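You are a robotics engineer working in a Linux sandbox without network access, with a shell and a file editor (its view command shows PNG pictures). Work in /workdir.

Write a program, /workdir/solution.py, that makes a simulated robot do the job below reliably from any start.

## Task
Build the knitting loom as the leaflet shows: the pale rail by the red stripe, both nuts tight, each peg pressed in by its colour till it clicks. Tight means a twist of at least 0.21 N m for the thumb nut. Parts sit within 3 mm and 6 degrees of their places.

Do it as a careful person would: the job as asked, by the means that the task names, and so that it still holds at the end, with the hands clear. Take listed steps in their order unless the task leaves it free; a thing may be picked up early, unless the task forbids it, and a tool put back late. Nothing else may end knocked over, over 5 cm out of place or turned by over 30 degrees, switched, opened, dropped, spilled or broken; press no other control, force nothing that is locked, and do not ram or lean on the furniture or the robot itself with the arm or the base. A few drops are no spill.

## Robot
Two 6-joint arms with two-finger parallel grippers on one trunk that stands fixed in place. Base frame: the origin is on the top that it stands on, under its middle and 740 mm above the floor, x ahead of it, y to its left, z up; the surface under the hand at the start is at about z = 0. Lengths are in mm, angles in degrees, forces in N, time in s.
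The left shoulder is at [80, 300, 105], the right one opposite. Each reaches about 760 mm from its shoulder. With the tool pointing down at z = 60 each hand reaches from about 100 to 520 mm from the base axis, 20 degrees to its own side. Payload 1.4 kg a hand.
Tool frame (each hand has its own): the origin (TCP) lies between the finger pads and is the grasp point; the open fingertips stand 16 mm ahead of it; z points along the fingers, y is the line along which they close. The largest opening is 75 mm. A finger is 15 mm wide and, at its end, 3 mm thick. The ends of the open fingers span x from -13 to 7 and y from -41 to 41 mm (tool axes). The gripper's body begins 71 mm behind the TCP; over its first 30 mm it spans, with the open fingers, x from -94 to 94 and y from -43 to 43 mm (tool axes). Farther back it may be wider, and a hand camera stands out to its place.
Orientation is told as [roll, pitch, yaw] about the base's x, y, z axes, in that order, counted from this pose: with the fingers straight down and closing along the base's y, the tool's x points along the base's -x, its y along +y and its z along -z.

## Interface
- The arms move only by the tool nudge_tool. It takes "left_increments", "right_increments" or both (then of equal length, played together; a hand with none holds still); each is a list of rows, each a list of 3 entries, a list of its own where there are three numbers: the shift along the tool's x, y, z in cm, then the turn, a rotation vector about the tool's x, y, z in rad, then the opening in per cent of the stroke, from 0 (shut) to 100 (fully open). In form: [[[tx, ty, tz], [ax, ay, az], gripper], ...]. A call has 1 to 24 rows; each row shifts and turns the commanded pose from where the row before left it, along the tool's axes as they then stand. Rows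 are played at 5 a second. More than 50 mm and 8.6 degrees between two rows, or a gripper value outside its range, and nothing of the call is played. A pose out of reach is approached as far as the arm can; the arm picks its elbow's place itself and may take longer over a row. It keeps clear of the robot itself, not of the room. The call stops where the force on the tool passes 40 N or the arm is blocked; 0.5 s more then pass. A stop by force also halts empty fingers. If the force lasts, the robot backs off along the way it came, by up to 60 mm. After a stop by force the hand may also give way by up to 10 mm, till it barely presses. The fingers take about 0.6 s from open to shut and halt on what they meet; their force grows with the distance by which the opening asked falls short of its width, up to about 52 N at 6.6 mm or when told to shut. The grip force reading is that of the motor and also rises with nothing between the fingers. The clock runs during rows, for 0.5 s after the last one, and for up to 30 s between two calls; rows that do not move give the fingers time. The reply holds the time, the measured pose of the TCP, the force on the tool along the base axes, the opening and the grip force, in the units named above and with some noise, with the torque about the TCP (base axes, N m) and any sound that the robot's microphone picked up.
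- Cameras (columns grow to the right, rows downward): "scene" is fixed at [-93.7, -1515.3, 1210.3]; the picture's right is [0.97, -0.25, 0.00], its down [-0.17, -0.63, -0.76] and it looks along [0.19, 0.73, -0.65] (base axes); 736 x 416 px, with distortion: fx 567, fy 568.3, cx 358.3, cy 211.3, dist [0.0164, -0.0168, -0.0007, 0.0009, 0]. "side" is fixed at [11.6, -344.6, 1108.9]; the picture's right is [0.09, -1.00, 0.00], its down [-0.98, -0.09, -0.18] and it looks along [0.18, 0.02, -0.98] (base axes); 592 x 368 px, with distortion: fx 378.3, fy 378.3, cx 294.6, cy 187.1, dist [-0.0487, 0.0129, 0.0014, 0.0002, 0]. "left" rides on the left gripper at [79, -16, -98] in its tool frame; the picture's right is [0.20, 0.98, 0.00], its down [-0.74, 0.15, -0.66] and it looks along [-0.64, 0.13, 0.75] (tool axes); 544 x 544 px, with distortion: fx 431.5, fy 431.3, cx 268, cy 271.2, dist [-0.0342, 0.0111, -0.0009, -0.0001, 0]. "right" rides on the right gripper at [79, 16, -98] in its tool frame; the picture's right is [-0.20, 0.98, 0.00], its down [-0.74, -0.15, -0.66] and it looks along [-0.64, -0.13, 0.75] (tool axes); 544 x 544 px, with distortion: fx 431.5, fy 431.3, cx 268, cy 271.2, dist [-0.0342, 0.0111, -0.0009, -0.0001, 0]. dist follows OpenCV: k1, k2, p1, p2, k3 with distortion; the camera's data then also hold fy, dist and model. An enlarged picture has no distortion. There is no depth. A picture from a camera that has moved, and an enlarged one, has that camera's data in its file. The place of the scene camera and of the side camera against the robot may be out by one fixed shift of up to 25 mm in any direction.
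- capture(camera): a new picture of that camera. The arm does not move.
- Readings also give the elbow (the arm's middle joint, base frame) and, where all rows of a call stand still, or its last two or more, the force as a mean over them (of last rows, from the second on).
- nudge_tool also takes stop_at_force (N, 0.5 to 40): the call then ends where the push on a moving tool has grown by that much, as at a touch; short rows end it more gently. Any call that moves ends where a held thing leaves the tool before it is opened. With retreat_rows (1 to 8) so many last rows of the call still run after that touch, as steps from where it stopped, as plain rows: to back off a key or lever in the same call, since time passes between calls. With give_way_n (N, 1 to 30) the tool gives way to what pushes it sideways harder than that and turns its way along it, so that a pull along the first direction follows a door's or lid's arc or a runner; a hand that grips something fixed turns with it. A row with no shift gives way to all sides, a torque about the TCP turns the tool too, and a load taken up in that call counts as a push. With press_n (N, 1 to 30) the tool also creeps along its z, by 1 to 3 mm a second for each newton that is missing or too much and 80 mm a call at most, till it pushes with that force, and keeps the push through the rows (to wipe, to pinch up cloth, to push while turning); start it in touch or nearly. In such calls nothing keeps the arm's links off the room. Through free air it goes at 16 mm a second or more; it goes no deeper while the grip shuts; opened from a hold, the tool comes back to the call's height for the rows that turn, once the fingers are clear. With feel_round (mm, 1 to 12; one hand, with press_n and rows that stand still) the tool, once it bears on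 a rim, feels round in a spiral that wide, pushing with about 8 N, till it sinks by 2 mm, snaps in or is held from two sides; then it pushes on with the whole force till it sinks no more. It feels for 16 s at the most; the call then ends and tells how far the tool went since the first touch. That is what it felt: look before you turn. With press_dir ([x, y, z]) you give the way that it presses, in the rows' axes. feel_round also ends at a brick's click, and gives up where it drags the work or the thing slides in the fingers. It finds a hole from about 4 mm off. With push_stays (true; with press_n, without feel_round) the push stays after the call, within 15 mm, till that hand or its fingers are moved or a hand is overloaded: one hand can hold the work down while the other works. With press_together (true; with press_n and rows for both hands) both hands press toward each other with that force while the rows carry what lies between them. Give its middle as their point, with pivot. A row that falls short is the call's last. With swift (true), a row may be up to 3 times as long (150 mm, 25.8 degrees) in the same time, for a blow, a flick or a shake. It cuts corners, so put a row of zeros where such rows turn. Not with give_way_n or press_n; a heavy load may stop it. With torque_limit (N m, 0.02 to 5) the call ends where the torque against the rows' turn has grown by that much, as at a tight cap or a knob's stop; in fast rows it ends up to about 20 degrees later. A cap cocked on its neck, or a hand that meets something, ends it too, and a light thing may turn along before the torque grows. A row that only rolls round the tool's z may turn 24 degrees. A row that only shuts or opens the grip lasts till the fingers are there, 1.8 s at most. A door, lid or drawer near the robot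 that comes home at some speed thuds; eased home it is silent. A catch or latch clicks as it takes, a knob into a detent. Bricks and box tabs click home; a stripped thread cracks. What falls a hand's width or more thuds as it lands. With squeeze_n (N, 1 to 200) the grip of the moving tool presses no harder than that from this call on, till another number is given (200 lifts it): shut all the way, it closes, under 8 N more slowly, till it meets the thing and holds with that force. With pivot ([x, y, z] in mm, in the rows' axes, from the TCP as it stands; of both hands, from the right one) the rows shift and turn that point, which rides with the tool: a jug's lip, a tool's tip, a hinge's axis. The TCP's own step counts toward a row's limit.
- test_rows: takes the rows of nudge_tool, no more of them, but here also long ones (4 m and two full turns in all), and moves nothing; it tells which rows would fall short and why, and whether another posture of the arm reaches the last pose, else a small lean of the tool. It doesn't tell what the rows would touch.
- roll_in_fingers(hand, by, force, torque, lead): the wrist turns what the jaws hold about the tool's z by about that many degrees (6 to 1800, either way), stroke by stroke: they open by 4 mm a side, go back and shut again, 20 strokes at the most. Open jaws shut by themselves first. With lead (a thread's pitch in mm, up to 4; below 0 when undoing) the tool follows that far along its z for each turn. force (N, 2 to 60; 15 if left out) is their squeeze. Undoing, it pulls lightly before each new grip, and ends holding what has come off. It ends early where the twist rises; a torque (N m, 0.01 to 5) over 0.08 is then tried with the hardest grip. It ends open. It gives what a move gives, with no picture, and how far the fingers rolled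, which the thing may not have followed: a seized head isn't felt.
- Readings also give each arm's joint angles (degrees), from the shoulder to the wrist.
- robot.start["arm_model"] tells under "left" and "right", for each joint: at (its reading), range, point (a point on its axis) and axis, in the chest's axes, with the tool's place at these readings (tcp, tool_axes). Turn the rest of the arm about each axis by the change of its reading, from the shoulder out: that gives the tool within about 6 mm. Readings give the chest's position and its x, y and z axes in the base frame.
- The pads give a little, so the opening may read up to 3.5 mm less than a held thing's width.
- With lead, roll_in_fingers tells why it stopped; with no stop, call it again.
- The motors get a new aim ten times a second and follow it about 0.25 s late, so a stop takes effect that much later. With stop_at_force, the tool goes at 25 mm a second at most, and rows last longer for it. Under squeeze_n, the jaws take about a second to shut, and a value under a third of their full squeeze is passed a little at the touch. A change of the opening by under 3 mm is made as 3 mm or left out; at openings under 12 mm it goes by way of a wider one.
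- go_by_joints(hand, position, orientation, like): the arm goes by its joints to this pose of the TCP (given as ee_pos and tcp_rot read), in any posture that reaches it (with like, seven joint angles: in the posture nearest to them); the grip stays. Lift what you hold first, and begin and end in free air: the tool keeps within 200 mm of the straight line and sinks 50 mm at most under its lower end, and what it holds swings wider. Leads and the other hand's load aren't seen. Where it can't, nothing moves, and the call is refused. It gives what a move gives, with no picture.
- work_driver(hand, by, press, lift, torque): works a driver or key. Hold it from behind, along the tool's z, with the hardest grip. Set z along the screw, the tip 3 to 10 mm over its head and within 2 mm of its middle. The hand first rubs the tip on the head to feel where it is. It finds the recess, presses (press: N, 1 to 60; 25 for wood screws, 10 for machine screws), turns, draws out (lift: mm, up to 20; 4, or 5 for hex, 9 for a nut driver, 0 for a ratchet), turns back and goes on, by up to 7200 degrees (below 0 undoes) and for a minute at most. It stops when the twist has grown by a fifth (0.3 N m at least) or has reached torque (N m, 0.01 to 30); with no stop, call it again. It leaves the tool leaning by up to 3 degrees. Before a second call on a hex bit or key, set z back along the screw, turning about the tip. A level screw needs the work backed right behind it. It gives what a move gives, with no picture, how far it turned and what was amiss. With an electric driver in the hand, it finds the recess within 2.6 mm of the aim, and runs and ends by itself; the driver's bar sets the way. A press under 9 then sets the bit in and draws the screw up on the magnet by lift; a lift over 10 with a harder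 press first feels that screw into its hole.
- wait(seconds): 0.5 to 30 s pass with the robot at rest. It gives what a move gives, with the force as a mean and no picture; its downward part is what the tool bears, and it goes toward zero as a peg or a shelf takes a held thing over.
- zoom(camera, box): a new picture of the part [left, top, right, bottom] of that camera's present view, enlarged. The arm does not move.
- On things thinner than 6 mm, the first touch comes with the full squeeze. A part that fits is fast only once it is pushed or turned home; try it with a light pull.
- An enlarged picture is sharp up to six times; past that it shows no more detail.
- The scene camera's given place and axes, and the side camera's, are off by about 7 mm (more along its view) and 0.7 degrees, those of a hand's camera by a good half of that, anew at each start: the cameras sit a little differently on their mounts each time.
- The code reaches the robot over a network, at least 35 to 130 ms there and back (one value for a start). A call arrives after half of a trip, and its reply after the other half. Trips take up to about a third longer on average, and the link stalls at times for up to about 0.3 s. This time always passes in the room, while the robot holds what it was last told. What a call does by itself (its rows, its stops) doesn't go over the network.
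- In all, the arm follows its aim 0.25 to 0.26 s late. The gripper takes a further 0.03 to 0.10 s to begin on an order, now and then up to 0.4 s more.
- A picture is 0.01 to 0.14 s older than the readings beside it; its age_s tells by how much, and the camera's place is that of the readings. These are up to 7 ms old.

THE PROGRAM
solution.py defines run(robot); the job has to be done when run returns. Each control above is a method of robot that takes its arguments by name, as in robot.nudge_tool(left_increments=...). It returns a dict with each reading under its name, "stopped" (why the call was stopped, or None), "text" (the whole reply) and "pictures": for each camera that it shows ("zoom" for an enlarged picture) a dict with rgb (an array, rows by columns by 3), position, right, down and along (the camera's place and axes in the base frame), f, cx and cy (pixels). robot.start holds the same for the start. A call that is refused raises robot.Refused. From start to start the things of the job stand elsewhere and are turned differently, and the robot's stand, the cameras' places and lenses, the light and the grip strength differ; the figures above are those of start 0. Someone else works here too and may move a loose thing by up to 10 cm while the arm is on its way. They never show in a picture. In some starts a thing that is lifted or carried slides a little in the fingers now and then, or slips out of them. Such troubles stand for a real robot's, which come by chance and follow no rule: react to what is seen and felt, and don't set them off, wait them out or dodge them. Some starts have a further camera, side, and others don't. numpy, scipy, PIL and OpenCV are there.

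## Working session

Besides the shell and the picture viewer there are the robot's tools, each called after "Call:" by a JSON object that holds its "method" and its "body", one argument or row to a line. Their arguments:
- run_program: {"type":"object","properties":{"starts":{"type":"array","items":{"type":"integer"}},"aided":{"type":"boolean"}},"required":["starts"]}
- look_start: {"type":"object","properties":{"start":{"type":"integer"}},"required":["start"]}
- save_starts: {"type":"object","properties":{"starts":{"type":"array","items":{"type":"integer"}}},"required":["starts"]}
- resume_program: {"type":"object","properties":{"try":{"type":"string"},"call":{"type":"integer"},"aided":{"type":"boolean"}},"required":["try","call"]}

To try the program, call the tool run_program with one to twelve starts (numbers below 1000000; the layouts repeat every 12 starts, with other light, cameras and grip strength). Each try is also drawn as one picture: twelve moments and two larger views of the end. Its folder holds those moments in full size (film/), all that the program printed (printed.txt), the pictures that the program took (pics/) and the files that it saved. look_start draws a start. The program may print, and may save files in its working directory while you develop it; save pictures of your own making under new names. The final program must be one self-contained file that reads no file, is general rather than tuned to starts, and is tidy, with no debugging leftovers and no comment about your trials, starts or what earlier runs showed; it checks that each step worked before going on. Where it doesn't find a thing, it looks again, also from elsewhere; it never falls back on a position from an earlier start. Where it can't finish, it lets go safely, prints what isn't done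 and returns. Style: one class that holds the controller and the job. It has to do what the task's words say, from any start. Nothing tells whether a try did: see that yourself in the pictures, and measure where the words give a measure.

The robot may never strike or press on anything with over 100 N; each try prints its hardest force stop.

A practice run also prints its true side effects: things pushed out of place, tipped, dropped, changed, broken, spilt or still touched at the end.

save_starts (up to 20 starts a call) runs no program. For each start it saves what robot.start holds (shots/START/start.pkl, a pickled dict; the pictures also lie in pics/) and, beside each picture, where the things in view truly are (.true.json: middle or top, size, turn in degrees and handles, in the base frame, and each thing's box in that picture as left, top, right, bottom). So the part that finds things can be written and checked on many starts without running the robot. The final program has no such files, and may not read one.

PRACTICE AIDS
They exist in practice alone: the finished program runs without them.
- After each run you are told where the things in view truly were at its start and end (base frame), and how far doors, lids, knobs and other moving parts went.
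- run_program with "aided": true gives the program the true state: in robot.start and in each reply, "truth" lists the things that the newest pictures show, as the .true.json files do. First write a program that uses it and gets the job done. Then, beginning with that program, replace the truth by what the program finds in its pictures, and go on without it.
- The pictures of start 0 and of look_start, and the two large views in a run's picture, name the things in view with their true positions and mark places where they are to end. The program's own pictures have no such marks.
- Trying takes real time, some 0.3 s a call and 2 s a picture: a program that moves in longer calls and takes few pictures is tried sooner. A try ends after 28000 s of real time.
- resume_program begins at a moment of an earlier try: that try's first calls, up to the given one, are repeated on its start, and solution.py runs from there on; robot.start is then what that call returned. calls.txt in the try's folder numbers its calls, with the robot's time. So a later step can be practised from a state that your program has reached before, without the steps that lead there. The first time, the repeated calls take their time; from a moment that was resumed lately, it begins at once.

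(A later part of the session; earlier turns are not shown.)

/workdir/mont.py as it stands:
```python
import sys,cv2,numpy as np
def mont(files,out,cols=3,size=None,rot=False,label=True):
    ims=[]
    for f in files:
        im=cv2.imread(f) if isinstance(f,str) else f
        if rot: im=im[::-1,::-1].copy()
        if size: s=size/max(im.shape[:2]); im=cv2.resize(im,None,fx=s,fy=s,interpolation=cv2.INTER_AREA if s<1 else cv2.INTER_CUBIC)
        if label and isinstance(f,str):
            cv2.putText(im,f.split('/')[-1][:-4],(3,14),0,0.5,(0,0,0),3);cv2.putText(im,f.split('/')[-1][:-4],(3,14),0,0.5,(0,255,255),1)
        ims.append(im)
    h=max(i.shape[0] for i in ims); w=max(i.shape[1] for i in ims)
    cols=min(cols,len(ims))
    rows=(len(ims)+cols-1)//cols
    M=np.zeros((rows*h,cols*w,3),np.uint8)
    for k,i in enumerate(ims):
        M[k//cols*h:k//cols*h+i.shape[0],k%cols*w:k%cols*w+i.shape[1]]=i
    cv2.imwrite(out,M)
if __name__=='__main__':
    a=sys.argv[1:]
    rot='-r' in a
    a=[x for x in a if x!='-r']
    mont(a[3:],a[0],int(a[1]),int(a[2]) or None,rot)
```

View /workdir/v/end45b.png

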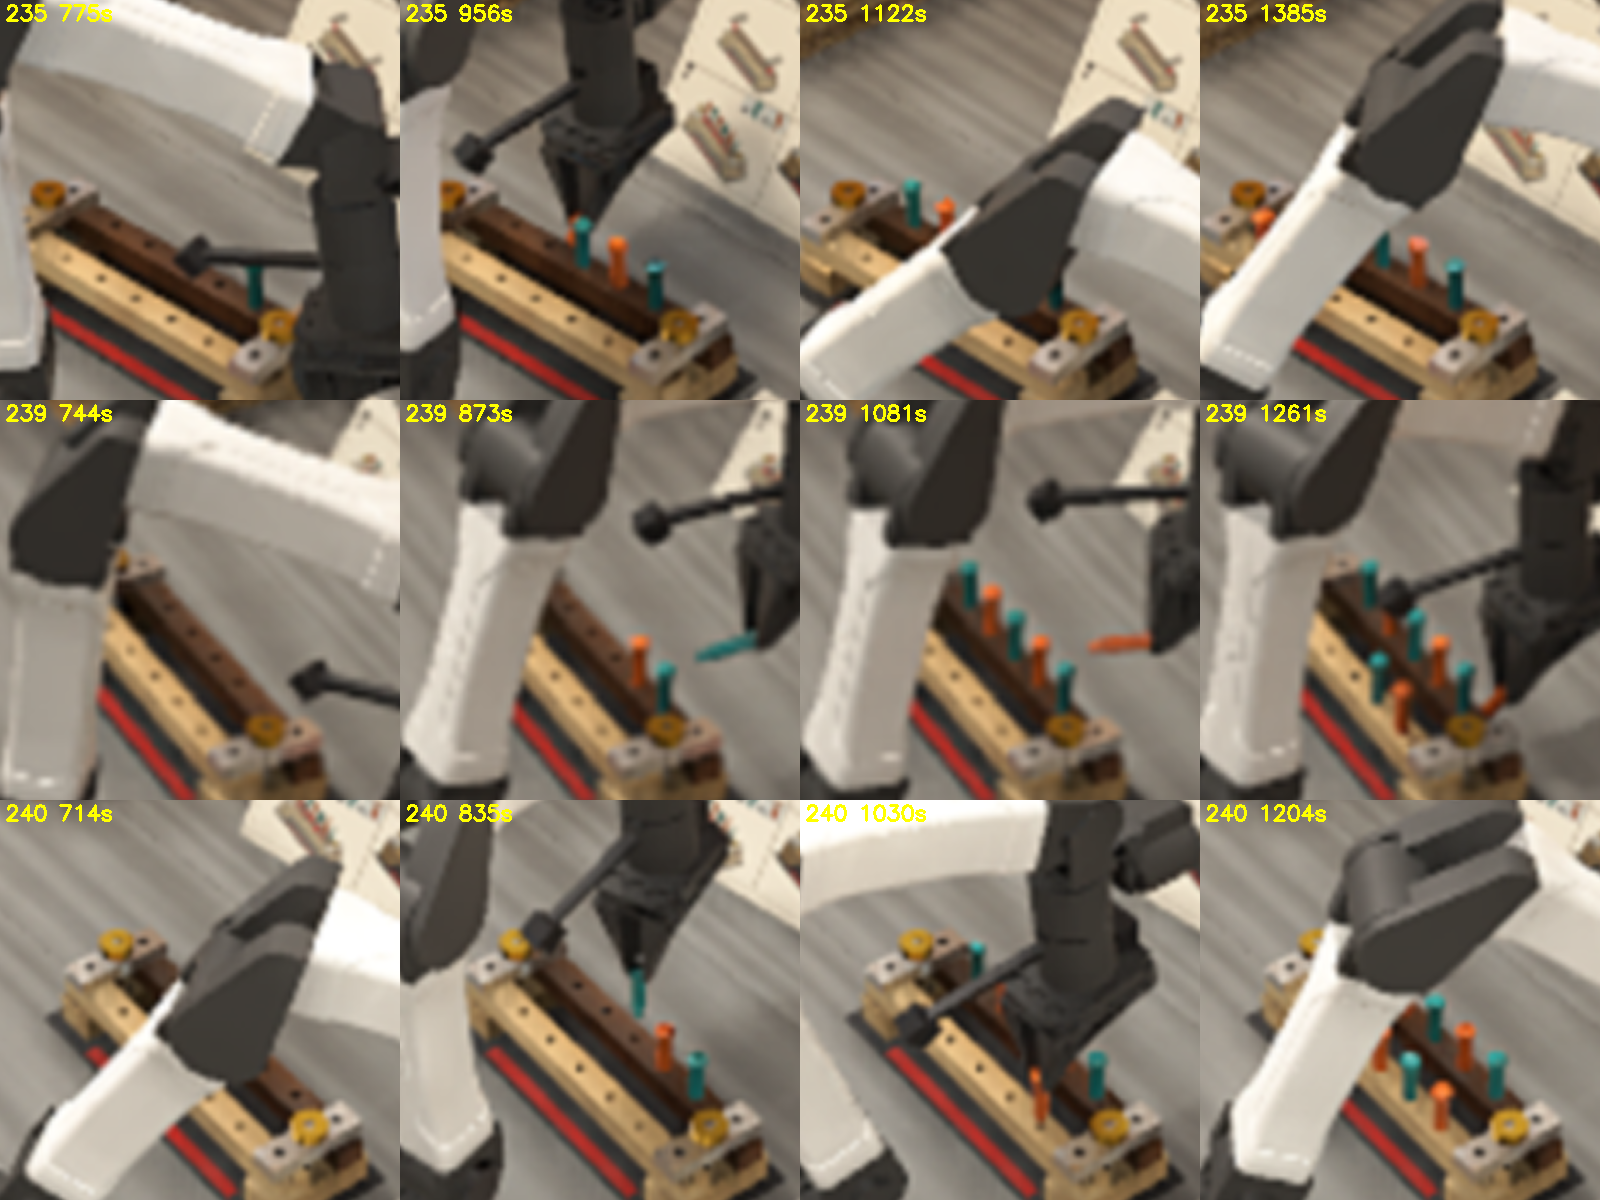

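```bash
cd /workdir; python3 mont.py v/a.png 3 500 $(ls runs/045_start239/pics/*_right.png | awk -F/ '{print $NF+0, $0}' | sort -n | tail -6 | cut -d' ' -f2)
```

```text
(no output)
```

View /workdir/v/a.png

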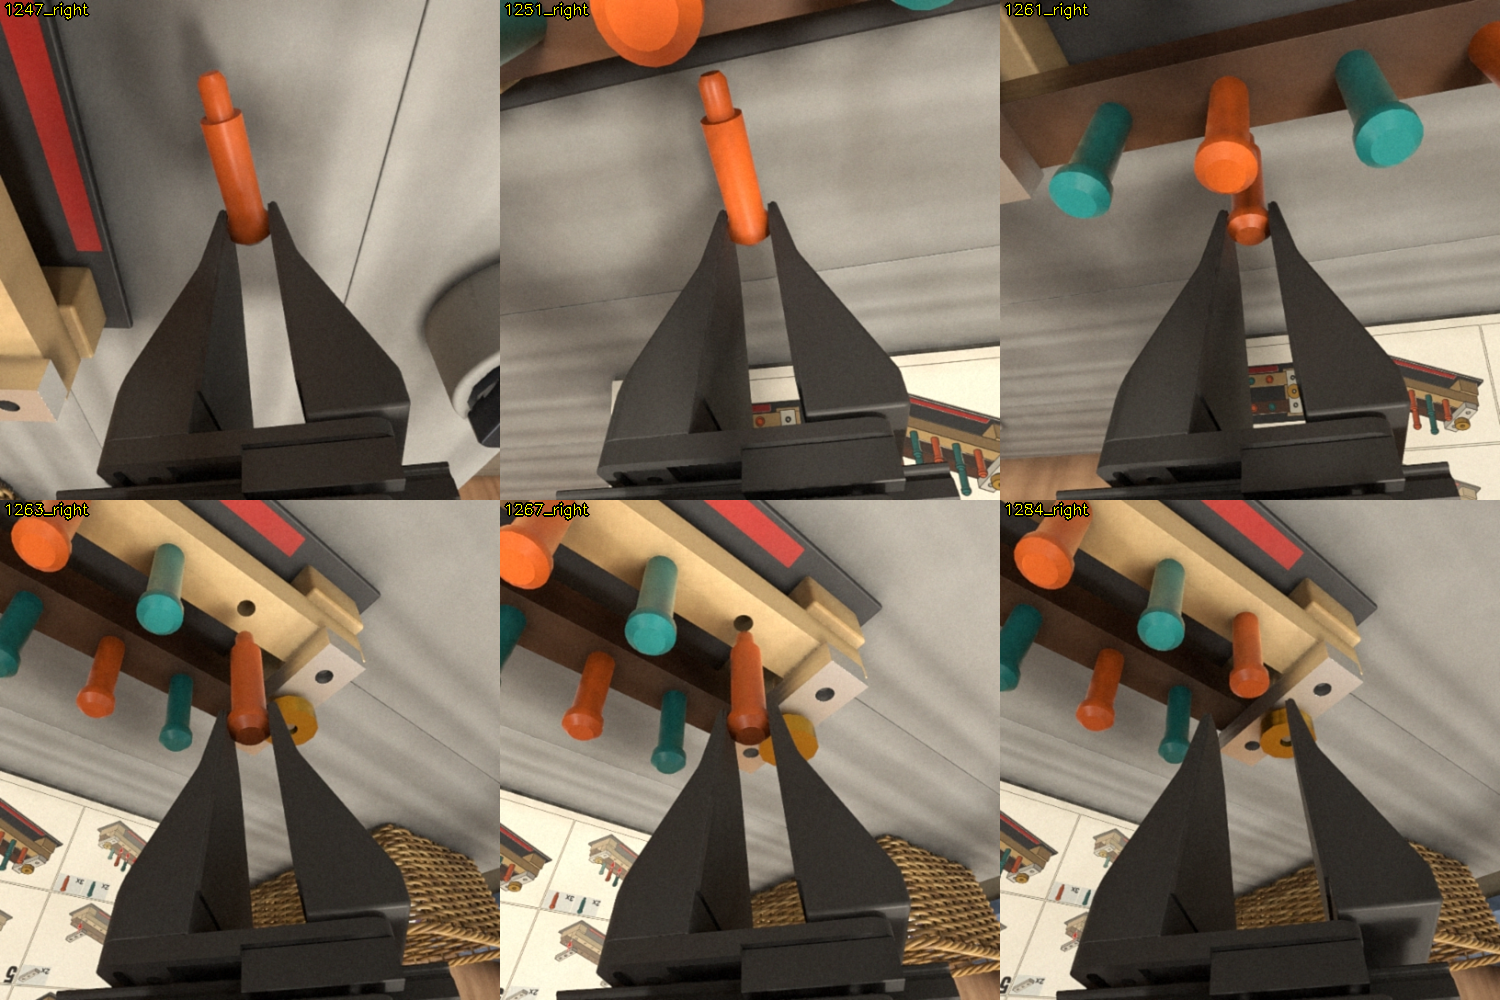

